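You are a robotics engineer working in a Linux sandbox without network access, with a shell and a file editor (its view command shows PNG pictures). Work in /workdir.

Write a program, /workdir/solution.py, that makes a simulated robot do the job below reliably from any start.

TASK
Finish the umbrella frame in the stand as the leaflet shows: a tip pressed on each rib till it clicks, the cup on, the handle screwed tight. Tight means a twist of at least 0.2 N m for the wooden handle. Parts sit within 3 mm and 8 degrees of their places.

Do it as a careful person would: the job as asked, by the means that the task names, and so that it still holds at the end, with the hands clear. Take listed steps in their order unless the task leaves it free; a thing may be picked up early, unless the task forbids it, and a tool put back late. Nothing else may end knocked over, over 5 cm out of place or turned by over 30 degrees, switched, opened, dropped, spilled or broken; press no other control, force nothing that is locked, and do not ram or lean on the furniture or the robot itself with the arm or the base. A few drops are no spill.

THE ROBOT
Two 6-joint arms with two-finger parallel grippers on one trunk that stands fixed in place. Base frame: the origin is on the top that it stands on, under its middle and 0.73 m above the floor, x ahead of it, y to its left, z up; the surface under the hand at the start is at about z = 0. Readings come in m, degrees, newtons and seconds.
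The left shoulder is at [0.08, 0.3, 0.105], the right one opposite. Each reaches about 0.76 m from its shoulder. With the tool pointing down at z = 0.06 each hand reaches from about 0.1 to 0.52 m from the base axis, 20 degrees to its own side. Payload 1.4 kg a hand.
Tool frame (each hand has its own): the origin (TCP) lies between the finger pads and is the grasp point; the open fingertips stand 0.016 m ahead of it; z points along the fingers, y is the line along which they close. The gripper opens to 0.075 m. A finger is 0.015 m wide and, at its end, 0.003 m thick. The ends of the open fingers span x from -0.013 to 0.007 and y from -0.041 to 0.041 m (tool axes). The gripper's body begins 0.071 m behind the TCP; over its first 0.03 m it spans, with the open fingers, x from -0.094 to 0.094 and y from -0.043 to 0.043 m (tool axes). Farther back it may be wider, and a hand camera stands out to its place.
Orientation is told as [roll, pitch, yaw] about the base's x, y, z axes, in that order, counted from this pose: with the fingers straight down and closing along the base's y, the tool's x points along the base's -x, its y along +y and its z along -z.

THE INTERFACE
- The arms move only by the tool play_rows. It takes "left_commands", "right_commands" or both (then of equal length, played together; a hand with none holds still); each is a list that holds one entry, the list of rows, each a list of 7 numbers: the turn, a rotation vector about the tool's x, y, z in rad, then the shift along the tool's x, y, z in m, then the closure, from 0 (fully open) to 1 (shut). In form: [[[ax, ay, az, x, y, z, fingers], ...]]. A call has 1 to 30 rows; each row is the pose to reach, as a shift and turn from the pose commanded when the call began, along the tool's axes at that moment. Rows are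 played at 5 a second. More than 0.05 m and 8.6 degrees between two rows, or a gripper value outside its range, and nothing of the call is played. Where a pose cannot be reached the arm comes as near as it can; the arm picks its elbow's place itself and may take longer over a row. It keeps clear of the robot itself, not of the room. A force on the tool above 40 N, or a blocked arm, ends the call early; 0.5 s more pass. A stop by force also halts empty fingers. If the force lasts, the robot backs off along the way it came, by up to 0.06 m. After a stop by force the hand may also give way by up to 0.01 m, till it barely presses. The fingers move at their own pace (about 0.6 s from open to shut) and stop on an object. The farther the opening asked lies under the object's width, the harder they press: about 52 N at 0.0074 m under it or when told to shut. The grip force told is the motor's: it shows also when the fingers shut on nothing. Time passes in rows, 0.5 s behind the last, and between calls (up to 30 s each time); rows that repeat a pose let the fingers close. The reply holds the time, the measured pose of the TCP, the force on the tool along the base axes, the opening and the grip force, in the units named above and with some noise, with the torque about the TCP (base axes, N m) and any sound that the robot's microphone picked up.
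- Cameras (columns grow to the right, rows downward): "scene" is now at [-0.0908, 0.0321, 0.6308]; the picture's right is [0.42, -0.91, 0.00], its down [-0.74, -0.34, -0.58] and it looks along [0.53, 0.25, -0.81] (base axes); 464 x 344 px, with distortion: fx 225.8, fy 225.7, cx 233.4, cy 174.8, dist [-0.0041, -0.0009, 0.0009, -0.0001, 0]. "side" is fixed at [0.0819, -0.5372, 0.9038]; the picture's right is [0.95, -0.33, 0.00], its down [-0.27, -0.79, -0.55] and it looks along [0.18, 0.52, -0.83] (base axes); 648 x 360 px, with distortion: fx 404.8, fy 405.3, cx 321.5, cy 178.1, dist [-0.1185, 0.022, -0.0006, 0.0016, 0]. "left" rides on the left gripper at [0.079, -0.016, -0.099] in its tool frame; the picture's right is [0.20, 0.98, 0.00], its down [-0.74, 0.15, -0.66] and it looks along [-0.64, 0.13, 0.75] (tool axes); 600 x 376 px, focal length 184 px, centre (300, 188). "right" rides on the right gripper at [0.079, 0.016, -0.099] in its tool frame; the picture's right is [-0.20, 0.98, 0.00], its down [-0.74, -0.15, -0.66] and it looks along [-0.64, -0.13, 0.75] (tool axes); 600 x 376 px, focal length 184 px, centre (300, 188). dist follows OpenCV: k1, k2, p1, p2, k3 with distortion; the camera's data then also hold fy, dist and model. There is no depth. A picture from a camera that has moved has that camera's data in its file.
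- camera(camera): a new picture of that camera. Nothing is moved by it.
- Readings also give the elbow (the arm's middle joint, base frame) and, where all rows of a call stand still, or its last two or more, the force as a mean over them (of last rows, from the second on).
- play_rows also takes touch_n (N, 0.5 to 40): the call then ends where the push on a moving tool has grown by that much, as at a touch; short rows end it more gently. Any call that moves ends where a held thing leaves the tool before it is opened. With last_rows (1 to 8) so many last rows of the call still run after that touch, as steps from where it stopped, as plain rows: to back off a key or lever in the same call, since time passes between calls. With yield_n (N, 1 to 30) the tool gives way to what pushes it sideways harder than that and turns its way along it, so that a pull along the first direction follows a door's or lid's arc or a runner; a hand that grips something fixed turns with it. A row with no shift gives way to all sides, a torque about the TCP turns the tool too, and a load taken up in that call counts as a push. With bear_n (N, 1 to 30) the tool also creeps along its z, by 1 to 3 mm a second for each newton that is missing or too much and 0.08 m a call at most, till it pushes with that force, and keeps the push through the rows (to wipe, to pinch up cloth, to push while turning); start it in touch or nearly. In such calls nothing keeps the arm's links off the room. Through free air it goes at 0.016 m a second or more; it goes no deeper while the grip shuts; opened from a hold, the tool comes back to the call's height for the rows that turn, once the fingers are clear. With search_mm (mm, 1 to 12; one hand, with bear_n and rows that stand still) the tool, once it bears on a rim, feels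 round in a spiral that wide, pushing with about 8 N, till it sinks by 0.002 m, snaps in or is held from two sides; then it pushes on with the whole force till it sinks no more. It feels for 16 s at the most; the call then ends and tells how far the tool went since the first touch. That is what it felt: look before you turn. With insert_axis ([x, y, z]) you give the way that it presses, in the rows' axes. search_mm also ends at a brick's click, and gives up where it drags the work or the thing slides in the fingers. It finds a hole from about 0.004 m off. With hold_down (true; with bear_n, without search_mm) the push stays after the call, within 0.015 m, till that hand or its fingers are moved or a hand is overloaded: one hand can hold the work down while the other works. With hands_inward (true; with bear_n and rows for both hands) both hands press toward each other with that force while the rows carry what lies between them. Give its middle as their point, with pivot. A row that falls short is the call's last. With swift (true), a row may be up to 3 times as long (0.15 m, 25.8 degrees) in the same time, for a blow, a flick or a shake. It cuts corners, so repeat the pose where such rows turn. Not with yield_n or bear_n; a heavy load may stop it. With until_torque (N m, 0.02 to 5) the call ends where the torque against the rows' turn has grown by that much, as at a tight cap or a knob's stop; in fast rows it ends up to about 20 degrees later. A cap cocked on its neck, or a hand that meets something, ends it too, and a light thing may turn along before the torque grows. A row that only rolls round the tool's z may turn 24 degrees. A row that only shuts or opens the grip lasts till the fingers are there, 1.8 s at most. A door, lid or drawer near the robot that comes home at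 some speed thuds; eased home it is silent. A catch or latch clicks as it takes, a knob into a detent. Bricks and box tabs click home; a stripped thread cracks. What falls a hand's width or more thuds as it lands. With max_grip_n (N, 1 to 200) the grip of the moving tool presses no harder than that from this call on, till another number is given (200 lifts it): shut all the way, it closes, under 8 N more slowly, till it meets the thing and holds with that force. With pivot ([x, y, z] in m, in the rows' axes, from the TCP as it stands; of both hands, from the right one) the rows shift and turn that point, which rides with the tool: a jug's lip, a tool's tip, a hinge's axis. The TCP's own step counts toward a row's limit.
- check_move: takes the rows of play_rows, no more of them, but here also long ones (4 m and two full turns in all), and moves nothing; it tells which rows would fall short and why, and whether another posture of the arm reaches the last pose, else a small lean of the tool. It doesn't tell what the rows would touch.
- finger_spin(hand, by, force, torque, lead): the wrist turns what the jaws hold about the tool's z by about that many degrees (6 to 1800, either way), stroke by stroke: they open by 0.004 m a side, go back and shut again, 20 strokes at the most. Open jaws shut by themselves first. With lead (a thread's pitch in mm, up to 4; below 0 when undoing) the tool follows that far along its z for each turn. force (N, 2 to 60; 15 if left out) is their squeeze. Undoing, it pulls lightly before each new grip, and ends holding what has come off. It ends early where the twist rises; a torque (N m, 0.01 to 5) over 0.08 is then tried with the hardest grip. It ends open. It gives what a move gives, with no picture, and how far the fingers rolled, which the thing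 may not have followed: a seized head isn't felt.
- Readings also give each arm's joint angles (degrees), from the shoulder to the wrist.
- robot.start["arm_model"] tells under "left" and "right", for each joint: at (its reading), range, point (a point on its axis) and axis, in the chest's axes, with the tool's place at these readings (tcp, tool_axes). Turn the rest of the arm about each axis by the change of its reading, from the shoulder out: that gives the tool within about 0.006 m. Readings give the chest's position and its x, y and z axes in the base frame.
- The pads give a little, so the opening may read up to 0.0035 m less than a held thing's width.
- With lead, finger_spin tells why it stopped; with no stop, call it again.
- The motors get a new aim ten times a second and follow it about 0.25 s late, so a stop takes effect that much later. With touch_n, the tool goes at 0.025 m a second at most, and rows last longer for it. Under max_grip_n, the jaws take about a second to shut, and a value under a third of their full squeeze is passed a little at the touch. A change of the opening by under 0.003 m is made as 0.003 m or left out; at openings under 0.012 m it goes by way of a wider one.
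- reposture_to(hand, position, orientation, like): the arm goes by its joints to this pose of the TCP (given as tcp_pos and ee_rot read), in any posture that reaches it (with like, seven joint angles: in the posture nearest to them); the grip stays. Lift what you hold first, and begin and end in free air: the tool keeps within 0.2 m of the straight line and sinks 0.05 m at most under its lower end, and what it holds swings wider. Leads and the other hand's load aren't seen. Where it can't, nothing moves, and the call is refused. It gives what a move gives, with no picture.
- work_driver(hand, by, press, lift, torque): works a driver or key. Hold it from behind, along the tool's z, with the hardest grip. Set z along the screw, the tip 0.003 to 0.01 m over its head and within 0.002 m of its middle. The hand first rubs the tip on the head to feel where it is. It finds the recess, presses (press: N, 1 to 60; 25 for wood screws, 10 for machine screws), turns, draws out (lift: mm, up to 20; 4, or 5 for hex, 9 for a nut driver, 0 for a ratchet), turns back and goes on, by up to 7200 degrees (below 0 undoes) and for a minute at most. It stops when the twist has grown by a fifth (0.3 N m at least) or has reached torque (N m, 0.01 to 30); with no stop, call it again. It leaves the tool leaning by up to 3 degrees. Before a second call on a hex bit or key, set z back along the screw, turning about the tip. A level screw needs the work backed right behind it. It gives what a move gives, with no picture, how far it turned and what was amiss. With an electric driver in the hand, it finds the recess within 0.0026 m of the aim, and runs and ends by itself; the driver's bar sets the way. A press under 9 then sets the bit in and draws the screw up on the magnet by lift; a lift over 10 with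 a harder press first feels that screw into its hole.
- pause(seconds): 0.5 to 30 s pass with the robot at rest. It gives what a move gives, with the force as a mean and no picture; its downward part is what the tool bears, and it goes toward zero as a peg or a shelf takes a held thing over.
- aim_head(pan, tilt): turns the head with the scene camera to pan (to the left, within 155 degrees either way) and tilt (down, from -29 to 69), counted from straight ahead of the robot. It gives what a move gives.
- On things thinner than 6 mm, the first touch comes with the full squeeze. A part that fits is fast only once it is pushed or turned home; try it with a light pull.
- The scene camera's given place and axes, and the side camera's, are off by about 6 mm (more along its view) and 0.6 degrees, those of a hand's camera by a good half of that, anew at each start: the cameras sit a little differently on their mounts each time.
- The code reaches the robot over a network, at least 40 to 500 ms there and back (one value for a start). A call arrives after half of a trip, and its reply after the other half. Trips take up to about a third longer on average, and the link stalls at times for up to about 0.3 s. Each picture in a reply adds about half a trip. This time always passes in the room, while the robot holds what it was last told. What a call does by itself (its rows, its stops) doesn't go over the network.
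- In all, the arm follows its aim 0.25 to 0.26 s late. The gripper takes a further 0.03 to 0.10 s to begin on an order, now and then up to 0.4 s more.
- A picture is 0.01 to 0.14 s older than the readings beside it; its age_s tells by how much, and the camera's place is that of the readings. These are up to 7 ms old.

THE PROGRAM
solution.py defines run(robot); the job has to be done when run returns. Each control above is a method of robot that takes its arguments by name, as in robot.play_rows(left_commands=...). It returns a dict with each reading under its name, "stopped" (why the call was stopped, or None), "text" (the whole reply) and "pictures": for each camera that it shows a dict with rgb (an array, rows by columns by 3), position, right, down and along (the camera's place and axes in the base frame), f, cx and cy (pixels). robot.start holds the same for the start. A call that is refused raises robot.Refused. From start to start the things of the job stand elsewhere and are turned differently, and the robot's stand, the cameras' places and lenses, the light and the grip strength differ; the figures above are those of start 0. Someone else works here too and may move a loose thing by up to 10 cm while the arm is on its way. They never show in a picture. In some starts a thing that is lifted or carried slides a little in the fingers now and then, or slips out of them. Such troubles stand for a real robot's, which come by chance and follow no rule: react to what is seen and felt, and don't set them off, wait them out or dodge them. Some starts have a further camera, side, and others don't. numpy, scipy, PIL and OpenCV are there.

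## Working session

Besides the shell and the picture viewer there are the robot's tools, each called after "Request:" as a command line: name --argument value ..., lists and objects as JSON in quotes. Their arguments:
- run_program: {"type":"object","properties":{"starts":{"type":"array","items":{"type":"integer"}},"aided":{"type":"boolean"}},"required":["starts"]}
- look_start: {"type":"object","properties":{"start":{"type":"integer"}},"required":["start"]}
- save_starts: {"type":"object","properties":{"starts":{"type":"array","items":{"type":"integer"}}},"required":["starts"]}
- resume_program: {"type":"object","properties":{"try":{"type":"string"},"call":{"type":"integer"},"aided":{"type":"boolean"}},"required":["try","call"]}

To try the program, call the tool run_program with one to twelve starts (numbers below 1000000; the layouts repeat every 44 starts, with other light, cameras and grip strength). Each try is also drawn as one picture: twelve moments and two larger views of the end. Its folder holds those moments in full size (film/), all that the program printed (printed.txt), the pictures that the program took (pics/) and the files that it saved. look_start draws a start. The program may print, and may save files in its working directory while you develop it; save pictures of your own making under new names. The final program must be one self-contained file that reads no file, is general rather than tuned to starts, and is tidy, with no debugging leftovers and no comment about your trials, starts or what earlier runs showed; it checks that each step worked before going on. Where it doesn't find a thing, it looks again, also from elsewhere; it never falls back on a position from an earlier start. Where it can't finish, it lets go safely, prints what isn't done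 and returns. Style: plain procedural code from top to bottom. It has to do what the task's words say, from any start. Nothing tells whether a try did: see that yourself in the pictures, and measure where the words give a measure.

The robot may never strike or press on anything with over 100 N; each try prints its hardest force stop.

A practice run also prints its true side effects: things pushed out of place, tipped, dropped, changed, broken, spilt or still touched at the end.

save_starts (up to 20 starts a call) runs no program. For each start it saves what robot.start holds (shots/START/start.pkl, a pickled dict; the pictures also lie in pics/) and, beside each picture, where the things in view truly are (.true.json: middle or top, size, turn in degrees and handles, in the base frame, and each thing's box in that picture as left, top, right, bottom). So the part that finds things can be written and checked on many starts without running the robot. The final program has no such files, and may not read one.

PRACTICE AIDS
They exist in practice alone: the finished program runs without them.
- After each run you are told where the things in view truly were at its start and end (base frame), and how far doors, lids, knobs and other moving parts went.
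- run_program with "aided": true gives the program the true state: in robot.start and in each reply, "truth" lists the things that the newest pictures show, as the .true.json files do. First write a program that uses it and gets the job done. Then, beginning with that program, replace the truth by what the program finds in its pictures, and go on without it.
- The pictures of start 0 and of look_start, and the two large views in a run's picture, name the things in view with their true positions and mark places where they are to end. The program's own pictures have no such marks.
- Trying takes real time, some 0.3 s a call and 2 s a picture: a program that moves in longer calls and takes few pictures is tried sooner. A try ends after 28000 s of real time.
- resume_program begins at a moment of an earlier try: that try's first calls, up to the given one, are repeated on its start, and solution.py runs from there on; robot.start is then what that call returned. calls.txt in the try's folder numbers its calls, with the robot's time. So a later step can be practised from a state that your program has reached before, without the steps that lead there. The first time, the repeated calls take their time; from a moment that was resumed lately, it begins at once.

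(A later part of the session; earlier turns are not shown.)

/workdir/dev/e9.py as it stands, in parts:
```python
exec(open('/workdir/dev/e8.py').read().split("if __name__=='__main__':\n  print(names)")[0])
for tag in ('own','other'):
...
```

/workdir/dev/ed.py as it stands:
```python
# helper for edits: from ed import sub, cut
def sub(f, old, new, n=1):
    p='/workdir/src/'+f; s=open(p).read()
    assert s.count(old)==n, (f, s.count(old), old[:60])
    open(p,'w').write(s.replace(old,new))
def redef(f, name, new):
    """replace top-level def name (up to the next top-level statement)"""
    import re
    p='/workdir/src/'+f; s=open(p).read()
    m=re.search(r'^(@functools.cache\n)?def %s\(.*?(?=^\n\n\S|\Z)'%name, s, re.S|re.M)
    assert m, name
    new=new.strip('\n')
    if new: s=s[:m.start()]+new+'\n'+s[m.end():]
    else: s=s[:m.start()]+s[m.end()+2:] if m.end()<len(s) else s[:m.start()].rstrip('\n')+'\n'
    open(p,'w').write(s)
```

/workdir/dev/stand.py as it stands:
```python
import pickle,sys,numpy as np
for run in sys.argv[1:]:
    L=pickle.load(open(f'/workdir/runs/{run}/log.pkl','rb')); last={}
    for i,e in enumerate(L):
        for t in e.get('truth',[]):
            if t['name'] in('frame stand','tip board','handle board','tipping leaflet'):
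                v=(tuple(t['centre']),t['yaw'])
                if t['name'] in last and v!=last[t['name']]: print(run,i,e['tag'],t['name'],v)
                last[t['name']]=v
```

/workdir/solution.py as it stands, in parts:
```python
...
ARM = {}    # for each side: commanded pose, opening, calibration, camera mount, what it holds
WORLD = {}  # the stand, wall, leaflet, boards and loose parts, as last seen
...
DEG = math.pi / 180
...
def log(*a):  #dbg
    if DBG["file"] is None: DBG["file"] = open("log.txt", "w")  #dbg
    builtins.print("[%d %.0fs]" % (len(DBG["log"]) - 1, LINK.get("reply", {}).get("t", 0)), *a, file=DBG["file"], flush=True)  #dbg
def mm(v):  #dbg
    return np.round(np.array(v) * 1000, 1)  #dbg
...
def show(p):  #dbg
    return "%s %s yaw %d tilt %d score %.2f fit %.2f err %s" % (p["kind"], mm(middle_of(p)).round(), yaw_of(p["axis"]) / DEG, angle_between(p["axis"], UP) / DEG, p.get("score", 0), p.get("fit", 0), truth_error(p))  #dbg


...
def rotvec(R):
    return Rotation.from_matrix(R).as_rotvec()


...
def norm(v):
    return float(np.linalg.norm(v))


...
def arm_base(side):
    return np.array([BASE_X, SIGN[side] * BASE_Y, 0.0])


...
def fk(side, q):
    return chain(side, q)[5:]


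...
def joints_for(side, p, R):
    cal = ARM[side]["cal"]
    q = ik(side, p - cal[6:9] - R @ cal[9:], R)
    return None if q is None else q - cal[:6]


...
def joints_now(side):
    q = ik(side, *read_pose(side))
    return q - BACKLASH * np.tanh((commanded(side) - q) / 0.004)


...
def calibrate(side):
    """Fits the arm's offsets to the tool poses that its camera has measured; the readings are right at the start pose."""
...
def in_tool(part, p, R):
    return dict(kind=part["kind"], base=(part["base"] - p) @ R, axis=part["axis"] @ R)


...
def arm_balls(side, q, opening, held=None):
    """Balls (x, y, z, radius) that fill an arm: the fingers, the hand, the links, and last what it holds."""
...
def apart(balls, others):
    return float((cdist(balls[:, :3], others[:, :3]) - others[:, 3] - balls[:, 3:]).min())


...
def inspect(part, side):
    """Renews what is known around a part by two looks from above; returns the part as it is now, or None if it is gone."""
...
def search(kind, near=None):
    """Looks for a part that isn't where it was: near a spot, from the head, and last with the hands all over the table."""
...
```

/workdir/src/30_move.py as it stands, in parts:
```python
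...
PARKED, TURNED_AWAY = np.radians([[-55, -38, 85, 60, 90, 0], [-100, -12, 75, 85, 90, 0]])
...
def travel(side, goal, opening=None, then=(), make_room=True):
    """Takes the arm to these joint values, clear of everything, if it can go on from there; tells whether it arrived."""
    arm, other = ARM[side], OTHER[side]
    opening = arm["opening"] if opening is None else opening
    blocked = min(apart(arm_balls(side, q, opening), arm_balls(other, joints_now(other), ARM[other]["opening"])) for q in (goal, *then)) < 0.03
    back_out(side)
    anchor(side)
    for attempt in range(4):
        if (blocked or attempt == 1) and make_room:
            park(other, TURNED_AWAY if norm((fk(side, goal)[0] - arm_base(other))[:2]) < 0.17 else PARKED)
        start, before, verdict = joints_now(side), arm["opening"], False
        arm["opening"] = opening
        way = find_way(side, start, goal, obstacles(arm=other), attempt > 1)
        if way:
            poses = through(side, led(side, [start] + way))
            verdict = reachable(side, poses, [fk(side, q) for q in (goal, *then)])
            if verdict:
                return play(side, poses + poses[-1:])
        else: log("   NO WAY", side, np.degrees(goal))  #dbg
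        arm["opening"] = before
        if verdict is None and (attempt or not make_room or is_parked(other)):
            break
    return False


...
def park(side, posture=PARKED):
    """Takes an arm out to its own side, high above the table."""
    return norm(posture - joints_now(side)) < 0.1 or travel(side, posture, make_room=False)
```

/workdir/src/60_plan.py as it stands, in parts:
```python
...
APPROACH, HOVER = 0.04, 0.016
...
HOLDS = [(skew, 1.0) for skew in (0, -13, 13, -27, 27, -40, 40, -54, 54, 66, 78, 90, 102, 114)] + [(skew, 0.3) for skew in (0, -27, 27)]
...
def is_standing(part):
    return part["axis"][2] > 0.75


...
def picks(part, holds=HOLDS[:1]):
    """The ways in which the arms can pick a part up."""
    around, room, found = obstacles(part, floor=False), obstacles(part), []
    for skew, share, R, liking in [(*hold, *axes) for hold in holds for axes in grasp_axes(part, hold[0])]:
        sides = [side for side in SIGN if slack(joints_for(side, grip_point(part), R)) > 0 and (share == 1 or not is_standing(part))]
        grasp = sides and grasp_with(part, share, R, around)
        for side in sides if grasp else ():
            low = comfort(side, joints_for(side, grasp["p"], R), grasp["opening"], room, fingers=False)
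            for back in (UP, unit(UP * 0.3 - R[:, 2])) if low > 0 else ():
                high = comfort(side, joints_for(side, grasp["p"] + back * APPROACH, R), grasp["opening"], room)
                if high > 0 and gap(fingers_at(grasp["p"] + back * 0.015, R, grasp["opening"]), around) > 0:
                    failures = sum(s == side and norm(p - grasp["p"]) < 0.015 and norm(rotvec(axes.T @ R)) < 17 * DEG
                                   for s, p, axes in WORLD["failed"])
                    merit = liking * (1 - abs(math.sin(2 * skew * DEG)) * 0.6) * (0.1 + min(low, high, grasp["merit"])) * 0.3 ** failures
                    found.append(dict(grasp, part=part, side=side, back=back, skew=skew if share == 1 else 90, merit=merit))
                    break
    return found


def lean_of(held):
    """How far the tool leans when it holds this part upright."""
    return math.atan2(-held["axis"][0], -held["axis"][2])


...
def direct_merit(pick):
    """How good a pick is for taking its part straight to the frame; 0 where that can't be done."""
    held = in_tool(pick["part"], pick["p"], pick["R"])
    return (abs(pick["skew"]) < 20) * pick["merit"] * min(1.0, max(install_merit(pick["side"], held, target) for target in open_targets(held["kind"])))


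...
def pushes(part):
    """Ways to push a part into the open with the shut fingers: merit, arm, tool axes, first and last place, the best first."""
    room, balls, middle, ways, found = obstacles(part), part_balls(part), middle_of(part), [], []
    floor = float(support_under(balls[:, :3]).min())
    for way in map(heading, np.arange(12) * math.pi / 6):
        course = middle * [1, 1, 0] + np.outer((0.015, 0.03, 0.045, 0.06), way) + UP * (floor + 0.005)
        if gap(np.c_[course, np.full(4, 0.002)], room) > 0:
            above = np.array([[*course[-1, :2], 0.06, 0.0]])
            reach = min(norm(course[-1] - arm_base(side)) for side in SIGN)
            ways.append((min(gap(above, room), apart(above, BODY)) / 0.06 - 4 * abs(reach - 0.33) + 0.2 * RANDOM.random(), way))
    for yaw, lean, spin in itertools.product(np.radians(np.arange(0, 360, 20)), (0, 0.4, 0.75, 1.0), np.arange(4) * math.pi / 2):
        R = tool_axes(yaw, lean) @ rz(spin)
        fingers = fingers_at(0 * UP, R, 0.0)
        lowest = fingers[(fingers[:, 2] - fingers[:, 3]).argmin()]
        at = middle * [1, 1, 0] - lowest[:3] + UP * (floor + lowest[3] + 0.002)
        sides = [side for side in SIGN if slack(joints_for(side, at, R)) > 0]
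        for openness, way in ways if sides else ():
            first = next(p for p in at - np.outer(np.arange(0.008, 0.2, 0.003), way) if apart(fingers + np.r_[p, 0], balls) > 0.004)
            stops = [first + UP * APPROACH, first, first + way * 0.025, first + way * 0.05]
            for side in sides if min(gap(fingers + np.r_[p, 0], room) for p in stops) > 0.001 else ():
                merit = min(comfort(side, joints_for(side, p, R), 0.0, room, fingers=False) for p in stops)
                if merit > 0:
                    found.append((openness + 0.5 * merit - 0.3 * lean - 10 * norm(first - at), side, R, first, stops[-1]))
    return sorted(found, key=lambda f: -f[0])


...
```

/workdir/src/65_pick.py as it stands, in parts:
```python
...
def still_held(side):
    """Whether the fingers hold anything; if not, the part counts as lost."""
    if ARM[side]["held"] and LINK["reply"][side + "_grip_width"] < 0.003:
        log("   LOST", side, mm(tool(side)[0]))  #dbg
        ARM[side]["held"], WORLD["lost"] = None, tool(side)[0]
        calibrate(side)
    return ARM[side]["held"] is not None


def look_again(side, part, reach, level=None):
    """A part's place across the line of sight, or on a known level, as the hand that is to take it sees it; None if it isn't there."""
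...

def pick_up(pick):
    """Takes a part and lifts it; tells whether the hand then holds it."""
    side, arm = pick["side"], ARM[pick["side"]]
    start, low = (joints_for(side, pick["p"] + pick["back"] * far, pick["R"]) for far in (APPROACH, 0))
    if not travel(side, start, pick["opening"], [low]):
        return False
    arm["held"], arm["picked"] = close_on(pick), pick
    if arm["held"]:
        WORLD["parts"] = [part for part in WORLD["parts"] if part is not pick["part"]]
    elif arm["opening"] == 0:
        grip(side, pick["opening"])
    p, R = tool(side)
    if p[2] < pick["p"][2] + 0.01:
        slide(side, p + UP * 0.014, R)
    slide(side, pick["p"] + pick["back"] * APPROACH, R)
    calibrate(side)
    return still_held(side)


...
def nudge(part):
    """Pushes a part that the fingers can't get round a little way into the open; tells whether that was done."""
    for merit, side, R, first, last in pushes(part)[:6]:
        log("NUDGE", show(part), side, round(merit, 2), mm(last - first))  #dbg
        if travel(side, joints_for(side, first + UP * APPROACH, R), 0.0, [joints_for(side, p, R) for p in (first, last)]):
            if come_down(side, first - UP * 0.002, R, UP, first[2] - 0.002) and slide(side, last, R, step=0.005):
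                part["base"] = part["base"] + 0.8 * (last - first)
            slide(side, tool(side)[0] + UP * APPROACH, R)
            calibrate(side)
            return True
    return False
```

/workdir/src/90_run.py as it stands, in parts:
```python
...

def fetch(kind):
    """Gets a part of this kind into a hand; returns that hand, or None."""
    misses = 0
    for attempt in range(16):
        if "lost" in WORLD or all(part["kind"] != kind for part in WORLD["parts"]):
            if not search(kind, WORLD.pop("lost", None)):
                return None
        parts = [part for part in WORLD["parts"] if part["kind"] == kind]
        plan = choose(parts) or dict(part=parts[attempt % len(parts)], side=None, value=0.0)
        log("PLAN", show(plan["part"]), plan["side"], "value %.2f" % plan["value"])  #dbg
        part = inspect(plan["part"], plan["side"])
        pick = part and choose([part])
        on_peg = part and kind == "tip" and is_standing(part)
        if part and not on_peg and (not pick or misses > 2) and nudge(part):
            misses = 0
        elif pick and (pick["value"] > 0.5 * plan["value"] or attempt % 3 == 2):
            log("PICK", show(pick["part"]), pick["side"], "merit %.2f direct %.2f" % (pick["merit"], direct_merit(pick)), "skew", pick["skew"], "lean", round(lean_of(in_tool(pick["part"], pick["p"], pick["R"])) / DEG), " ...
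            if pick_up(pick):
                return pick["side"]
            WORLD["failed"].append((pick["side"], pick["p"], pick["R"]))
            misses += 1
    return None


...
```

```bash
cd /workdir && mkdir -p dev/bak/036 && cp src/*.py dev/bak/036/ && cat > /tmp/e.py <<'EOF'
import sys
sys.path.insert(0,'/workdir/dev')
from ed import sub, redef
sub('30_move.py', '''    blocked = min(apart(arm_balls(side, q, opening), arm_balls(other, joints_now(other), ARM[other]["opening"])) for q in (goal, *then)) < 0.03
''', '''    near_base = norm((fk(side, goal)[0] - arm_base(other))[:2]) < 0.17
    blocked = min(apart(arm_balls(side, q, opening), arm_balls(other, joints_now(other), ARM[other]["opening"])) for q in (goal, *then)) < 0.03
''')
sub('30_move.py', '''        if (blocked or attempt == 1) and make_room:
            park(other, TURNED_AWAY if norm((fk(side, goal)[0] - arm_base(other))[:2]) < 0.17 else PARKED)
''', '''        if (near_base or blocked or attempt == 1) and make_room:
            park(other, TURNED_AWAY if near_base else PARKED)
''')
redef('60_plan.py', 'choose', '''def unlike(options, most):
    """The first so many options, leaving out those that hold the tool much as an earlier one does."""
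    kept = []
    for option in options:
        if len(kept) < most and all(other["side"] != option["side"] or norm(rotvec(other["R"].T @ option["R"])) > 14 * DEG for other in kept):
            kept.append(option)
    return kept


def best_picks(parts):
    """The best picks among these parts: first those that lead straight to the frame, and standing parts before lying ones."""
    def rank(pick):
        return -pick["value"] * (1 + 3 * is_standing(pick["part"])) * min(1.0, pick["part"]["score"] / 0.4) ** 4

    found = []
    for part in parts:
        for holds in (HOLDS[:1], HOLDS[1:]):
            options = [dict(pick, value=max(direct_merit(pick), 0.2 * pick["merit"])) for pick in picks(part, holds)]
            found += options
            if any(pick["value"] > 0.5 for pick in options):
                break
    return unlike(sorted(found, key=rank), 12)
''')
sub('60_plan.py', '''"""Ways to push a part into the open with the shut fingers: merit, arm, tool axes, first and last place, the best first."""''',
 '''"""Ways to push a part into the open with the shut fingers, the best first."""''')
sub('60_plan.py', '''                    found.append((openness + 0.5 * merit - 0.3 * lean - 10 * norm(first - at), side, R, first, stops[-1]))
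    return sorted(found, key=lambda f: -f[0])
''', '''                    merit = openness + 0.5 * merit - 0.3 * lean - 10 * norm(first - at)
                    found.append(dict(side=side, R=R, first=first, last=stops[-1], merit=merit))
    return unlike(sorted(found, key=lambda push: -push["merit"]), 20)
''')
sub('65_pick.py', '''def pick_up(pick):
    """Takes a part and lifts it; tells whether the hand then holds it."""
    side, arm = pick["side"], ARM[pick["side"]]
    start, low = (joints_for(side, pick["p"] + pick["back"] * far, pick["R"]) for far in (APPROACH, 0))
    if not travel(side, start, pick["opening"], [low]):
        return False
''', '''def reach_for(pick):
    """Brings the open hand over a part, if it can go on down from there; tells whether it arrived."""
    log("PICK", show(pick["part"]), pick["side"], "merit %.2f direct %.2f" % (pick["merit"], direct_merit(pick)), "skew", pick["skew"], "lean", round(lean_of(in_tool(pick["part"], pick["p"], pick["R"])) / DEG), "open", mm(pick["opening"]), "back", pick["back"][2] == 1)  #dbg
    start, low = (joints_for(pick["side"], pick["p"] + pick["back"] * far, pick["R"]) for far in (APPROACH, 0))
    arrived = travel(pick["side"], start, pick["opening"], [low])
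    if not arrived:
        WORLD["failed"].append(pick)
    return arrived


def pick_up(pick):
    """Takes the part under the hand and lifts it; tells whether the hand then holds it."""
    side, arm = pick["side"], ARM[pick["side"]]
''')
sub('65_pick.py', '''    calibrate(side)
    return still_held(side)
''', '''    calibrate(side)
    if not still_held(side):
        WORLD["failed"].append(pick)
    return still_held(side)
''')
sub('60_plan.py', '''                    failures = sum(s == side and norm(p - grasp["p"]) < 0.015 and norm(rotvec(axes.T @ R)) < 17 * DEG
                                   for s, p, axes in WORLD["failed"])
''', '''                    failures = sum(old["side"] == side and norm(old["p"] - grasp["p"]) < 0.015 and norm(rotvec(old["R"].T @ R)) < 17 * DEG
                                   for old in WORLD["failed"])
''')
sub('65_pick.py', '''    for merit, side, R, first, last in pushes(part)[:6]:
        log("NUDGE", show(part), side, round(merit, 2), mm(last - first))  #dbg
''', '''    for push in pushes(part):
        side, R, first, last = (push[key] for key in ("side", "R", "first", "last"))
        log("NUDGE", show(part), side, round(push["merit"], 2), mm(last - first))  #dbg
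''')
redef('90_run.py', 'fetch', '''def fetch(kind):
    """Gets a part of this kind into a hand; returns that hand, or None."""
    misses = 0
    for attempt in range(16):
        if "lost" in WORLD or all(part["kind"] != kind for part in WORLD["parts"]):
            if not search(kind, WORLD.pop("lost", None)):
                return None
        parts = [part for part in WORLD["parts"] if part["kind"] == kind]
        plan = (best_picks(parts) or [dict(part=parts[attempt % len(parts)], side=None, value=0.0)])[0]
        log("PLAN", show(plan["part"]), plan["side"], "value %.2f" % plan["value"])  #dbg
        part = inspect(plan["part"], plan["side"])
        options = best_picks([part]) if part else []
        on_peg = part and kind == "tip" and is_standing(part)
        if part and not on_peg and (not options or misses > 2) and nudge(part):
            misses = 0
        elif options and (options[0]["value"] > 0.5 * plan["value"] or attempt % 3 == 2):
            pick = next(filter(reach_for, options), None)
            if pick and pick_up(pick):
                return pick["side"]
            misses += 1 if pick else 3
    return None
''')
EOF
python3 /tmp/e.py && grep -n "choose(" src/*.py; python3 dev/build.py dev && python3 -c "import ast;ast.parse(open('solution.py').read())" && wc -l solution.py
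```

```text
2137 lines
2137 solution.py
```

Request:
run_program --starts '[1,14,25,0,9,11,12,13]' --aided true

```text
start 1: the program ran to its end; ended at 1538 s after 1046 calls; force stops 0; side effects: none; picture: runs/037_start1/film.png
truly, at the start (base frame, m): silver tip cup middle [0.114, -0.053, 0.008], turned 147.0 degrees; red rib tip middle [0.343, 0.183, 0.017], turned -106.0 degrees; red rib tip middle [0.111, 0.075, 0.005], turned 59.0 degrees; red rib tip middle [0.262, 0.2, 0.026], turned -90.0 degrees; red rib tip middle [0.262, 0.14, 0.026], turned -90.0 degrees; red rib tip middle [0.312, 0.2, 0.026], turned -90.0 degrees; red rib tip middle [0.312, 0.14, 0.026], turned -90.0 degrees; red rib tip middle [0.108, 0.273, 0.005], turned 89.0 degrees; red rib tip middle [0.177, 0.148, 0.005], turned -20.0 degrees; wooden handle middle [0.18, -0.128, 0.015], turned 14.0 degrees; tipping leaflet middle [0.503, -0.289, 0.133], turned -92.0 degrees; handle board middle [0.297, -0.234, 0.012], turned -90.0 degrees; tip board middle [0.287, 0.17, 0.01], turned -90.0 degrees; frame stand middle [0.287, -0.03, 0.105], turned -90.0 degrees
truly, at the end (base frame, m): silver tip cup middle [0.114, -0.053, 0.008], turned 147.0 degrees; red rib tip middle [0.227, -0.03, 0.186], turned 135.0 degrees; red rib tip middle [0.287, 0.03, 0.186], turned 73.0 degrees; red rib tip middle [0.329, -0.072, 0.186], turned -114.0 degrees; red rib tip middle [0.287, -0.09, 0.186], turned -138.0 degrees; red rib tip middle [0.245, -0.072, 0.186], turned -149.0 degrees; red rib tip middle [0.347, -0.03, 0.186], turned -138.0 degrees; red rib tip middle [0.108, 0.273, 0.005], turned 89.0 degrees; red rib tip middle [0.245, 0.013, 0.186], turned 45.0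 degrees; wooden handle middle [0.18, -0.128, 0.015], turned 14.0 degrees
Not done: 1 of the tips, the cup and the handle.

start 14: the program ran to its end; ended at 1782 s after 1048 calls; force stops 0; side effects: none; picture: runs/037_start14/film.png
truly, at the start (base frame, m): silver tip cup middle [0.382, -0.175, 0.014], turned 129.0 degrees; red rib tip middle [0.168, 0.031, 0.005], turned 138.0 degrees; red rib tip middle [0.362, 0.2, 0.026], turned -90.0 degrees; red rib tip middle [0.362, 0.14, 0.026], turned -90.0 degrees; red rib tip middle [0.412, 0.2, 0.026], turned -90.0 degrees; red rib tip middle [0.412, 0.14, 0.026], turned -90.0 degrees; red rib tip middle [0.308, 0.285, 0.005], turned 6.0 degrees; red rib tip middle [0.557, 0.164, 0.005], turned 27.0 degrees; wooden handle middle [0.514, 0.013, 0.015], turned -68.0 degrees; handle board middle [0.391, -0.233, 0.012], turned -85.0 degrees; tip board middle [0.387, 0.17, 0.01], turned -90.0 degrees; tipping leaflet middle [0.604, -0.288, 0.133], turned -96.0 degrees; frame stand middle [0.387, -0.03, 0.105], turned -90.0 degrees
truly, at the end (base frame, m): silver tip cup middle [0.387, -0.03, 0.186], turned 102.0 degrees; red rib tip middle [0.345, 0.013, 0.186], turned 115.0 degrees; red rib tip middle [0.327, -0.03, 0.186], turned 113.0 degrees; red rib tip middle [0.447, -0.031, 0.186], turned -84.0 degrees; red rib tip middle [0.428, -0.073, 0.186], turned -13.0 degrees; red rib tip middle [0.387, 0.03, 0.186], turned -126.0 degrees; red rib tip middle [0.429, 0.012, 0.186], turned -127.0 degrees; red rib tip middle [0.386, -0.09, 0.186], turned 127.0 degrees; red rib tip middle [0.344, -0.072, 0.186], turned 173.0 degrees; wooden handle middle [0.387, -0.03, 0.225], turned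 114.0 degrees
Handle tightened; the twist read 0.50 N m.
The frame is finished.

start 25: the program ran to its end; ended at 1567 s after 1012 calls; force stops 1, the hardest at 40 N; side effects: none; picture: runs/037_start25/film.png
truly, at the start (base frame, m): silver tip cup middle [0.084, -0.04, 0.008], turned 78.0 degrees; red rib tip middle [0.356, 0.353, 0.005], turned 119.0 degrees; red rib tip middle [0.106, 0.154, 0.005], turned -33.0 degrees; red rib tip middle [0.212, 0.25, 0.026], turned -90.0 degrees; red rib tip middle [0.212, 0.19, 0.026], turned -90.0 degrees; red rib tip middle [0.262, 0.25, 0.026], turned -90.0 degrees; red rib tip middle [0.262, 0.19, 0.026], turned -90.0 degrees; red rib tip middle [0.288, 0.321, 0.005], turned -71.0 degrees; red rib tip middle [0.037, 0.092, 0.005], turned 25.0 degrees; wooden handle middle [0.1, 0.066, 0.015], turned -26.0 degrees; tipping leaflet middle [0.462, -0.227, 0.133], turned -90.0 degrees; handle board middle [0.219, -0.148, 0.012], turned -96.0 degrees; tip board middle [0.237, 0.22, 0.01], turned -90.0 degrees; frame stand middle [0.237, 0.02, 0.105], turned -90.0 degrees
truly, at the end (base frame, m): silver tip cup middle [0.237, 0.02, 0.186], turned 17.0 degrees; red rib tip middle [0.194, -0.022, 0.186], turned 70.0 degrees; red rib tip middle [0.237, 0.08, 0.186], turned 55.0 degrees; red rib tip middle [0.237, -0.04, 0.186], turned 180.0 degrees; red rib tip middle [0.279, 0.062, 0.186], turned -138.0 degrees; red rib tip middle [0.279, -0.022, 0.186], turned -165.0 degrees; red rib tip middle [0.297, 0.02, 0.186], turned -137.0 degrees; red rib tip middle [0.195, 0.063, 0.186], turned -163.0 degrees; red rib tip middle [0.177, 0.02, 0.186], turned -138.0 degrees; wooden handle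 middle [0.237, 0.02, 0.225], turned 69.0 degrees
Handle tightened; the twist read 0.53 N m.
The frame is finished.

start 0: the program ran to its end; ended at 1302 s after 736 calls; force stops 0; side effects: none; picture: runs/037_start0/film.png
truly, at the start (base frame, m): silver tip cup middle [0.191, -0.096, 0.008], turned 77.0 degrees; red rib tip middle [0.421, 0.145, 0.005], turned -114.0 degrees; red rib tip middle [0.174, 0.17, 0.005], turned -145.0 degrees; red rib tip middle [0.262, 0.25, 0.026], turned -90.0 degrees; red rib tip middle [0.312, 0.25, 0.026], turned -90.0 degrees; red rib tip middle [0.312, 0.19, 0.026], turned -90.0 degrees; red rib tip middle [0.538, 0.03, 0.005], turned -8.0 degrees; red rib tip middle [0.443, 0.071, 0.005], turned -36.0 degrees; wooden handle middle [0.405, 0.025, 0.015], turned 144.0 degrees; tipping leaflet middle [0.517, -0.251, 0.133], turned -85.0 degrees; tip board middle [0.287, 0.22, 0.01], turned -90.0 degrees; handle board middle [0.279, -0.149, 0.012], turned -94.0 degrees; frame stand middle [0.287, 0.02, 0.105], turned -90.0 degrees
truly, at the end (base frame, m): silver tip cup middle [0.287, 0.021, 0.186], turned 28.0 degrees; red rib tip middle [0.226, 0.023, 0.186], turned -179.0 degrees; red rib tip middle [0.328, -0.022, 0.186], turned 144.0 degrees; red rib tip middle [0.346, 0.019, 0.186], turned -155.0 degrees; red rib tip middle [0.245, 0.065, 0.186], turned -139.0 degrees; red rib tip middle [0.33, 0.062, 0.186], turned -128.0 degrees; red rib tip middle [0.288, 0.081, 0.186], turned -95.0 degrees; red rib tip middle [0.243, -0.02, 0.186], turned 158.0 degrees; red rib tip middle [0.285, -0.039, 0.186], turned -148.0 degrees; wooden handle middle [0.286, 0.021, 0.225], turned 140.0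 degrees
Handle tightened; the twist read 0.48 N m.
The frame is finished.

start 9: the program ran to its end; ended at 1964 s after 1014 calls; force stops 0; side effects: none; picture: runs/037_start9/film.png
truly, at the start (base frame, m): silver tip cup middle [0.29, -0.254, 0.016], turned -101.0 degrees; red rib tip middle [0.22, 0.107, 0.005], turned 172.0 degrees; red rib tip middle [0.439, 0.077, 0.005], turned 104.0 degrees; red rib tip middle [0.362, 0.2, 0.026], turned -90.0 degrees; red rib tip middle [0.362, 0.14, 0.026], turned -90.0 degrees; red rib tip middle [0.397, 0.151, 0.017], turned 93.0 degrees; red rib tip middle [0.399, 0.244, 0.005], turned 3.0 degrees; wooden handle middle [0.202, -0.196, 0.015], turned 139.0 degrees; tipping leaflet middle [0.563, -0.275, 0.133], turned -94.0 degrees; handle board middle [0.326, -0.2, 0.012], turned -83.0 degrees; tip board middle [0.337, 0.17, 0.01], turned -90.0 degrees; frame stand middle [0.337, -0.03, 0.105], turned -90.0 degrees
truly, at the end (base frame, m): silver tip cup middle [0.29, -0.254, 0.016], turned -101.0 degrees; red rib tip middle [0.367, -0.097, 0.186], turned 9.0 degrees; red rib tip middle [0.283, -0.026, 0.186], turned 121.0 degrees; red rib tip middle [0.393, -0.017, 0.186], turned -54.0 degrees; red rib tip middle [0.313, 0.009, 0.186], turned -72.0 degrees; red rib tip middle [0.358, 0.013, 0.186], turned -69.0 degrees; red rib tip middle [0.397, -0.062, 0.186], turned -143.0 degrees; red rib tip middle [0.335, -0.052, 0.052], turned 92.0 degrees; red rib tip middle [0.287, -0.071, 0.186], turned -78.0 degrees; wooden handle middle [0.202, -0.196, 0.015], turned 139.0 degrees
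Not done: 1 of the tips, the cup and the handle.

start 11: the program ran to its end; ended at 1388 s after 702 calls; force stops 0; side effects: none; picture: runs/037_start11/film.png
truly, at the start (base frame, m): silver tip cup middle [0.253, -0.214, 0.008], turned -49.0 degrees; red rib tip middle [0.359, 0.263, 0.005], turned -149.0 degrees; red rib tip middle [0.246, -0.11, 0.005], turned 162.0 degrees; red rib tip middle [0.362, 0.2, 0.026], turned -90.0 degrees; red rib tip middle [0.362, 0.14, 0.026], turned -90.0 degrees; red rib tip middle [0.412, 0.2, 0.026], turned -90.0 degrees; red rib tip middle [0.412, 0.14, 0.026], turned -90.0 degrees; red rib tip middle [0.529, -0.008, 0.005], turned 172.0 degrees; red rib tip middle [0.517, 0.045, 0.005], turned 50.0 degrees; wooden handle middle [0.279, -0.041, 0.015], turned 98.0 degrees; handle board middle [0.376, -0.21, 0.012], turned -85.0 degrees; tip board middle [0.387, 0.17, 0.01], turned -90.0 degrees; tipping leaflet middle [0.602, -0.277, 0.133], turned -86.0 degrees; frame stand middle [0.387, -0.03, 0.105], turned -90.0 degrees
truly, at the end (base frame, m): silver tip cup middle [0.388, -0.029, 0.186], turned -87.0 degrees; red rib tip middle [0.386, 0.031, 0.186], turned 163.0 degrees; red rib tip middle [0.432, -0.07, 0.186], turned -153.0 degrees; red rib tip middle [0.345, 0.012, 0.186], turned -136.0 degrees; red rib tip middle [0.347, -0.072, 0.186], turned -98.0 degrees; red rib tip middle [0.328, -0.03, 0.186], turned -137.0 degrees; red rib tip middle [0.39, -0.089, 0.186], turned -82.0 degrees; red rib tip middle [0.429, 0.015, 0.186], turned 102.0 degrees; red rib tip middle [0.448, -0.027, 0.186], turned -129.0 degrees; wooden handle middle [0.388, -0.029, 0.225], turned 107.0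 degrees
Handle tightened; the twist read 0.46 N m.
The frame is finished.

start 12: the program ran to its end; ended at 1170 s after 692 calls; force stops 0; side effects: none; picture: runs/037_start12/film.png
truly, at the start (base frame, m): silver tip cup middle [0.189, 0.087, 0.008], turned 60.0 degrees; red rib tip middle [0.229, -0.024, 0.005], turned 103.0 degrees; red rib tip middle [0.326, -0.069, 0.005], turned 17.0 degrees; red rib tip middle [0.312, 0.25, 0.026], turned -90.0 degrees; red rib tip middle [0.312, 0.19, 0.026], turned -90.0 degrees; red rib tip middle [0.362, 0.25, 0.026], turned -90.0 degrees; red rib tip middle [0.362, 0.19, 0.026], turned -90.0 degrees; red rib tip middle [0.418, 0.112, 0.005], turned -26.0 degrees; red rib tip middle [0.434, 0.217, 0.017], turned 0.0 degrees; wooden handle middle [0.44, -0.059, 0.015], turned -99.0 degrees; tip board middle [0.337, 0.22, 0.01], turned -90.0 degrees; tipping leaflet middle [0.572, -0.24, 0.133], turned -90.0 degrees; handle board middle [0.308, -0.164, 0.012], turned -106.0 degrees; frame stand middle [0.337, 0.02, 0.105], turned -90.0 degrees
truly, at the end (base frame, m): silver tip cup middle [0.337, 0.02, 0.186], turned 107.0 degrees; red rib tip middle [0.397, 0.019, 0.186], turned -117.0 degrees; red rib tip middle [0.379, -0.023, 0.186], turned -21.0 degrees; red rib tip middle [0.295, 0.063, 0.186], turned -139.0 degrees; red rib tip middle [0.338, 0.08, 0.186], turned -97.0 degrees; red rib tip middle [0.277, 0.02, 0.186], turned -169.0 degrees; red rib tip middle [0.38, 0.062, 0.186], turned -126.0 degrees; red rib tip middle [0.337, -0.04, 0.186], turned -79.0 degrees; red rib tip middle [0.294, -0.022, 0.186], turned -173.0 degrees; wooden handle middle [0.337, 0.02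, 0.225], turned 117.0 degrees
Handle tightened; the twist read 0.52 N m.
The frame is finished.

start 13: the program ran to its end; ended at 1033 s after 613 calls; force stops 0; side effects: none; picture: runs/037_start13/film.png
truly, at the start (base frame, m): silver tip cup middle [0.227, -0.035, 0.008], turned 73.0 degrees; red rib tip middle [0.26, -0.257, 0.005], turned -46.0 degrees; red rib tip middle [0.245, 0.05, 0.005], turned -80.0 degrees; red rib tip middle [0.362, 0.1, 0.026], turned -90.0 degrees; red rib tip middle [0.362, 0.04, 0.026], turned -90.0 degrees; red rib tip middle [0.412, 0.1, 0.026], turned -90.0 degrees; red rib tip middle [0.412, 0.04, 0.026], turned -90.0 degrees; red rib tip middle [0.515, -0.063, 0.005], turned -101.0 degrees; red rib tip middle [0.148, 0.105, 0.005], turned 164.0 degrees; wooden handle middle [0.278, -0.133, 0.015], turned 117.0 degrees; handle board middle [0.389, -0.321, 0.012], turned -73.0 degrees; frame stand middle [0.387, -0.13, 0.105], turned -90.0 degrees; tipping leaflet middle [0.614, -0.414, 0.133], turned -85.0 degrees; tip board middle [0.387, 0.07, 0.01], turned -90.0 degrees
truly, at the end (base frame, m): silver tip cup middle [0.387, -0.13, 0.186], turned 66.0 degrees; red rib tip middle [0.447, -0.13, 0.186], turned -148.0 degrees; red rib tip middle [0.387, -0.19, 0.186], turned -64.0 degrees; red rib tip middle [0.387, -0.07, 0.186], turned -138.0 degrees; red rib tip middle [0.429, -0.173, 0.186], turned -78.0 degrees; red rib tip middle [0.429, -0.088, 0.186], turned -66.0 degrees; red rib tip middle [0.345, -0.087, 0.186], turned -138.0 degrees; red rib tip middle [0.344, -0.172, 0.186], turned 118.0 degrees; red rib tip middle [0.327, -0.13, 0.186], turned 71.0 degrees; wooden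 handle middle [0.387, -0.13, 0.225], turned 142.0 degrees
Handle tightened; the twist read 0.47 N m.
The frame is finished.
```

```bash
cd /workdir && P="PICK|===|LOST|SEARCH|SET DOWN|NOT CAUGHT|NO WAY|NUDGE|Trace|Error|REFUSED|STOP|BACK" W=200 dev/sm 037 9 | head -80; python3 dev/stand.py 037_start9
```

```text
[54 110s] PICK tip [311. 139. 25.] yaw 6 tilt 0 s0.76 f0.54 err [-3.8 -0.2 -0.6] 0 left m1.10 d1.04 skew 0 lean 28 open 31.6 back True
[90 175s] === MOUNTED tip 3
[96 188s] PICK tip [360. 201. 25.] yaw -84 tilt 0 s0.80 f0.54 err [-4.1 1.8 -0.6] 0 left m1.01 d1.01 skew 0 lean 40 open 31.6 back True
[131 249s] === MOUNTED tip 2
[137 262s] PICK tip [310. 200. 25.] yaw -55 tilt 0 s0.78 f0.50 err [-4. 1. -0.6] 0 left m1.01 d1.01 skew 0 lean 40 open 31.6 back True
[173 326s] === MOUNTED tip 1
[179 340s] PICK tip [360. 140. 25.] yaw -57 tilt 0 s0.78 f0.56 err [-3.8 0.4 -0.6] 0 left m1.01 d1.01 skew 0 lean 40 open 31.6 back True
[216 409s] === MOUNTED tip 0
[222 422s] PICK tip [398. 245. 5.] yaw 92 tilt 86 s0.80 f0.40 err [-3.9 1.7 0.2] 85 left m1.10 d1.10 skew 0 lean 82 open 31.6 back True
[273 527s] STOP stopped in row 25 (left hand): the arm was blocked; the commanded pose is now the measured one []
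[278 535s] STOP stopped in row 17 (left hand): the arm was blocked; the commanded pose is now the measured one []
[307 580s] === MOUNTED tip 5
[313 597s] PICK tip [219. 105. 5.] yaw 171 tilt 86 s0.72 f0.48 err [-5.3 -2.2 0.1] 85 right m1.03 d1.03 skew 0 lean 72 open 31.6 back True
[346 666s] STOP stopped in row 7 (right hand): the arm was blocked; the commanded pose is now the measured one []
[351 676s] STOP stopped in row 25 (right hand): the arm was blocked; the commanded pose is now the measured one []
[356 683s] === MOUNTED tip 7
[366 704s] PICK tip [440. 76. 5.] yaw -76 tilt 87 s0.80 f0.48 err [-3.4 -0.7 0. ] 85 left m0.69 d0.69 skew 13 lean 92 open 32.2 back True
[399 769s] STOP stopped in row 8 (left hand): the arm was blocked; the commanded pose is now the measured one []
[404 780s] STOP stopped in row 27 (left hand): the arm was blocked; the commanded pose is now the measured one []
[409 787s] === MOUNTED tip 4
[416 802s] PICK tip [394. 150. 17.] yaw -86 tilt 86 s0.77 f0.42 err [-8.8 -2.6 0.1] 85 left m1.03 d0.00 skew 90 lean 92 open 31.6 back True
[429 828s] SET DOWN left 1.19 [133. 129.5 17.2]
[448 869s] PICK tip [141. 131. 5.] yaw -29 tilt 86 s0.76 f0.49 err [-6.5 -2. 0.2] 85 right m1.05 d1.05 skew 0 lean 82 open 31.6 back True
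[494 966s] STOP stopped in row 7 (right hand): the arm was blocked (hand on something outside); the commanded pose is now the measured one []
[499 976s] STOP stopped in row 26 (right hand): the arm was blocked (hand on something outside); the commanded pose is now the measured one []
[508 993s] STOP stopped in row 15 (right hand): the arm was blocked; the commanded pose is now the measured one ["right hand out of reach, approached as far as the arm can: row 14 (row 14: the arm wou
[512 1000s] STOP stopped in row 14 (right hand): the arm was blocked; the commanded pose is now the measured one ["right hand out of reach, approached as far as the arm can: row 13 (row 13: the arm wo
[571 1086s] SET DOWN right 1.19 [ 316.2 -302.7 31.3]
[587 1120s] PICK tip [ 314. -296. 5.] yaw -95 tilt 86 s0.74 f0.37 err [ 5.8 -8.4 -0. ] 85 right m1.10 d1.10 skew 0 lean 81 open 31.6 back True
[684 1318s] SET DOWN right 1.19 [213.7 -52.2 18. ]
[704 1371s] PICK tip [238. -75. 5.] yaw 134 tilt 87 s0.57 f0.35 err [ 8.9 -17.3 0.3] 85 right m0.90 d0.90 skew 0 lean 72 open 31.6 back True
[744 1457s] NOT CAUGHT
[761 1484s] NOT CAUGHT
[791 1536s] NOT CAUGHT
[818 1578s] NOT CAUGHT
[841 1620s] NOT CAUGHT
[860 1649s] NOT CAUGHT
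[897 1719s] NOT CAUGHT
[920 1760s] STOP stopped in row 7 (right hand): the arm was blocked (hand on something outside); the commanded pose is now the measured one []
[929 1770s] SEARCH tip [ 0.3394 -0.0909 0.185 ]
[952 1821s] SEARCH tip [ 0.353 -0.1313 0.017 ]
[970 1860s] SEARCH tip [ 0.5818 -0.0058 0.0135]
037_start9 105 move tip board ((0.336, 0.17, 0.01), -90.0)
037_start9 282 move frame stand ((0.336, -0.031, 0.105), -91.0)
037_start9 284 picture right frame stand ((0.336, -0.031, 0.105), -92.0)
037_start9 285 move frame stand ((0.335, -0.031, 0.105), -92.0)
037_start9 399 move frame stand ((0.334, -0.032, 0.105), -94.0)
037_start9 404 move frame stand ((0.332, -0.033, 0.105), -96.0)
037_start9 493 check frame stand ((0.332, -0.034, 0.105), -96.0)
037_start9 494 move frame stand ((0.333, -0.034, 0.105), -96.0)
037_start9 499 move frame stand ((0.337, -0.039, 0.105), -103.0)
037_start9 508 move frame stand ((0.339, -0.043, 0.105), -106.0)
037_start9 512 move frame stand ((0.34, -0.043, 0.105), -107.0)
037_start9 839 move frame stand ((0.34, -0.044, 0.105), -107.0)
037_start9 843 move frame stand ((0.34, -0.044, 0.105), -108.0)
```

```bash
cd /workdir && P="PICK|===|LOST|SEARCH|SET DOWN|NOT CAUGHT|NO WAY|NUDGE|Trace|Error|REFUSED|STOP|BACK|PLAN" W=170 dev/sm 037 1 | awk 'NR<=30 || /===/ || NR%6==0' | head -70
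```

```text
[48 74s] PLAN tip [266. 199. 26.] yaw 0 tilt 0 s0.71 f0.00 err [-0.1 0.8 -0.5] 0 left value 1.01
[54 108s] PICK tip [262. 200. 25.] yaw -172 tilt 0 s0.80 f0.46 err [-4. 1.5 -0.6] 0 right m1.01 d1.01 skew 0 lean 40 open 31.6 back True
[94 191s] === MOUNTED tip 7
[94 191s] PLAN tip [262. 140. 25.] yaw 106 tilt 0 s0.81 f0.55 err [-3.9 2.4 -0.6] 0 left value 1.01
[100 206s] PICK tip [261. 139. 25.] yaw 96 tilt 0 s0.80 f0.47 err [-4.5 1. -0.6] 0 left m1.01 d1.01 skew 0 lean 40 open 31.6 back True
[136 271s] === MOUNTED tip 6
[136 271s] PLAN tip [311. 139. 25.] yaw 153 tilt 0 s0.81 f0.52 err [-3.3 0.2 -0.7] 0 left value 1.01
[142 285s] PICK tip [312. 140. 25.] yaw -152 tilt 0 s0.81 f0.54 err [-2.8 1.7 -0.6] 0 left m1.01 d1.01 skew 0 lean 40 open 31.6 back True
[177 348s] === MOUNTED tip 0
[177 348s] PLAN tip [312. 201. 25.] yaw -97 tilt 0 s0.82 f0.38 err [-2.8 2.5 -0.6] 0 right value 1.01
[183 362s] PICK tip [311. 200. 25.] yaw -118 tilt 0 s0.80 f0.47 err [-3.5 1.9 -0.6] 0 left m1.01 d1.01 skew 0 lean 40 open 31.6 back True
[227 440s] === MOUNTED tip 5
[227 440s] PLAN tip [342. 183. 17.] yaw 73 tilt 86 s0.82 f0.36 err [-3.8 1.8 -0. ] 85 left value 1.10
[233 457s] PICK tip [341. 184. 17.] yaw 74 tilt 86 s0.82 f0.42 err [-4.5 2.1 -0. ] 85 left m1.03 d1.03 skew 0 lean 92 open 31.6 back True
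[272 536s] STOP stopped in row 6 (left hand): the arm was blocked; the commanded pose is now the measured one []
[277 542s] === MOUNTED tip 4
[277 542s] PLAN tip [114. 76. 5.] yaw -126 tilt 87 s0.63 f0.00 err [-0.3 2.2 0.2] 85 left value 0.29
[287 566s] PICK tip [112. 76. 5.] yaw -120 tilt 86 s0.78 f0.44 err [-2.8 2.4 0. ] 85 left m0.27 d0.27 skew 0 lean 92 open 23.6 back True
[291 578s] PICK tip [112. 76. 5.] yaw -120 tilt 86 s0.78 f0.44 err [-2.8 2.4 0. ] 85 left m0.27 d0.27 skew 13 lean 84 open 24.3 back True
[292 578s] PICK tip [112. 76. 5.] yaw -120 tilt 86 s0.78 f0.44 err [-2.8 2.4 0. ] 85 left m0.39 d0.22 skew 0 lean 102 open 31.6 back True
[332 655s] STOP stopped in row 6 (left hand): the arm was blocked; the commanded pose is now the measured one []
[337 662s] === MOUNTED tip 2
[337 662s] PLAN tip [179. 150. 5.] yaw -114 tilt 86 s0.70 f0.39 err [-2.1 3. 0. ] 85 left value 0.11
[344 679s] PICK tip [177. 148. 5.] yaw -115 tilt 87 s0.72 f0.50 err [-3.8 1. 0.1] 85 left m0.15 d0.15 skew 0 lean 82 open 17.6 back True
[373 733s] SET DOWN left 1.18 [315.3 299. 13.3]
[381 757s] PLAN tip [316. 286. 6.] yaw 91 tilt 89 s0.70 f0.00 err [-2.1 7.7 0.6] 85 left value 1.10
[387 766s] PICK tip [314. 278. 5.] yaw 93 tilt 86 s0.82 f0.49 err [-3.7 -0.5 0.1] 85 left m1.10 d1.10 skew 0 lean 82 open 31.6 back True
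[430 852s] STOP stopped in row 7 (left hand): the arm was blocked; the commanded pose is now the measured one []
[435 858s] === MOUNTED tip 3
[435 858s] PLAN tip [111. 274. 5.] yaw -90 tilt 87 s0.73 f0.00 err [-0.9 2.8 0.3] 85 left value 0.07
[452 888s] NO WAY left [-55. -38. 85. 60. 90. 0.]
[460 903s] PICK tip [110. 281. 5.] yaw -91 tilt 86 s0.67 f0.45 err [-1.3 9.5 0.1] 85 right m0.04 d0.00 skew 13 lean -54 open 22.6 back False
[489 939s] NUDGE tip [108. 282. 5.] yaw -91 tilt 86 s0.78 f0.45 err [-3.5 10.4 0.2] 85 left -0.42 [ -0. -50. 0.]
[501 939s] PICK tip [108. 282. 5.] yaw -91 tilt 86 s0.78 f0.45 err [-3.5 10.4 0.2] 85 right m0.01 d0.00 skew 0 lean -42 open 16.1 back True
[526 984s] NUDGE tip [110. 282. 5.] yaw -91 tilt 86 s0.79 f0.44 err [-2.2 10.5 0.2] 85 left -0.35 [ -0. -50. 0.]
[544 984s] NUDGE tip [110. 282. 5.] yaw -91 tilt 86 s0.79 f0.44 err [-2.2 10.5 0.2] 85 left -0.92 [ 0. 50. 0.]
[553 984s] PLAN tip [110. 282. 5.] yaw -91 tilt 86 s0.79 f0.44 err [-2.2 10.5 0.2] 85 right value 0.00
[582 1035s] NUDGE tip [109. 281. 5.] yaw -91 tilt 86 s0.78 f0.44 err [-3. 9.6 0.2] 85 left -0.39 [25. 43.3 0. ]
[593 1035s] NUDGE tip [109. 281. 5.] yaw -91 tilt 86 s0.78 f0.44 err [-3. 9.6 0.2] 85 right -0.92 [ 0. 50. 0.]
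[614 1064s] NUDGE tip [108. 280. 5.] yaw -91 tilt 86 s0.78 f0.42 err [-4. 8.3 0.1] 85 left -0.25 [ -0. -50. 0.]
[632 1081s] NUDGE tip [108. 280. 5.] yaw -91 tilt 86 s0.78 f0.42 err [-4. 8.3 0.1] 85 left -0.86 [ 0. 50. 0.]
[645 1103s] NO WAY left [-55. -38. 85. 60. 90. 0.]
[657 1109s] NUDGE tip [109. 280. 5.] yaw -91 tilt 86 s0.61 f0.42 err [-2.5 7.9 0.1] 85 left -0.38 [ -0. -50. 0.]
[677 1125s] NUDGE tip [109. 280. 5.] yaw -91 tilt 86 s0.61 f0.42 err [-2.5 7.9 0.1] 85 left -0.9 [ 0. 50. 0.]
[686 1125s] PLAN tip [109. 280. 5.] yaw -91 tilt 86 s0.61 f0.42 err [-2.5 7.9 0.1] 85 left value 0.00
[713 1172s] NUDGE tip [107. 282. 5.] yaw -91 tilt 86 s0.81 f0.41 err [-4.7 10. 0.2] 85 left -0.42 [ -0. -50. 0.]
[725 1172s] PLAN tip [107. 282. 5.] yaw -91 tilt 86 s0.81 f0.41 err [-4.7 10. 0.2] 85 None value 0.00
[747 1215s] NUDGE tip [108. 283. 5.] yaw -91 tilt 86 s0.81 f0.39 err [-3.8 11.4 0.2] 85 left -0.47 [ -0. -50. 0.]
[759 1215s] NUDGE tip [108. 283. 5.] yaw -91 tilt 86 s0.81 f0.39 err [-3.8 11.4 0.2] 85 left -1.07 [ 0. 50. 0.]
[772 1241s] NUDGE tip [108. 282. 5.] yaw -90 tilt 86 s0.58 f0.43 err [-3.6 10.5 0.2] 85 right -0.09 [ -0. -50. 0.]
[795 1257s] NUDGE tip [108. 282. 5.] yaw -90 tilt 86 s0.58 f0.43 err [-3.6 10.5 0.2] 85 left -0.87 [ 0. 50. 0.]
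[812 1282s] NUDGE tip [109. 281. 5.] yaw -91 tilt 86 s0.75 f0.41 err [-2.9 9.6 0.2] 85 right -0.16 [ -0. -50. 0.]
[836 1300s] NUDGE tip [109. 281. 5.] yaw -91 tilt 86 s0.75 f0.41 err [-2.9 9.6 0.2] 85 left -0.4 [ -0. -50. 0.]
[848 1300s] PICK tip [109. 281. 5.] yaw -91 tilt 86 s0.75 f0.41 err [-2.9 9.6 0.2] 85 left m0.00 d0.00 skew 13 lean 67 open 18.3 back False
[865 1331s] NO WAY right [79.549 44.1261 74.7395 21.6483 90.8068 83.7444]
[882 1347s] NUDGE tip [108. 281. 5.] yaw -91 tilt 86 s0.79 f0.45 err [-3.4 9.4 0.2] 85 left -0.89 [ 0. 50. 0.]
[899 1373s] NUDGE tip [107. 280. 5.] yaw -91 tilt 86 s0.79 f0.42 err [-4.6 8.6 0.1] 85 right -0.25 [ -0. -50. 0.]
[923 1392s] NUDGE tip [107. 280. 5.] yaw -91 tilt 86 s0.79 f0.42 err [-4.6 8.6 0.1] 85 right -0.98 [ 0. 50. 0.]
[932 1392s] PLAN tip [107. 280. 5.] yaw -91 tilt 86 s0.79 f0.42 err [-4.6 8.6 0.1] 85 left value 0.00
[954 1436s] NUDGE tip [108. 282. 5.] yaw -91 tilt 86 s0.80 f0.42 err [-3.9 10.7 0.2] 85 left -0.38 [ -0. -50. 0.]
[966 1436s] NUDGE tip [108. 282. 5.] yaw -91 tilt 86 s0.80 f0.42 err [-3.9 10.7 0.2] 85 left -1.08 [ 0. 50. 0.]
[979 1462s] NUDGE tip [109. 282. 5.] yaw -91 tilt 86 s0.53 f0.41 err [-2.4 10. 0.2] 85 right -0.17 [ -0. -50. 0.]
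[1000 1478s] NUDGE tip [109. 282. 5.] yaw -91 tilt 86 s0.53 f0.41 err [-2.4 10. 0.2] 85 right -0.39 [25. 43.3 0. ]
[1009 1478s] NUDGE tip [109. 282. 5.] yaw -91 tilt 86 s0.53 f0.41 err [-2.4 10. 0.2] 85 left -1.16 [ 0. 50. 0.]
[1029 1508s] NUDGE tip [106. 283. 5.] yaw -91 tilt 86 s0.76 f0.45 err [-5.7 11.4 0.2] 85 left -0.42 [ -0. -50. 0.]
[1036 1524s] NUDGE tip [106. 283. 5.] yaw -91 tilt 86 s0.76 f0.45 err [-5.7 11.4 0.2] 85 left -0.45 [ -0. -50. 0.]
```

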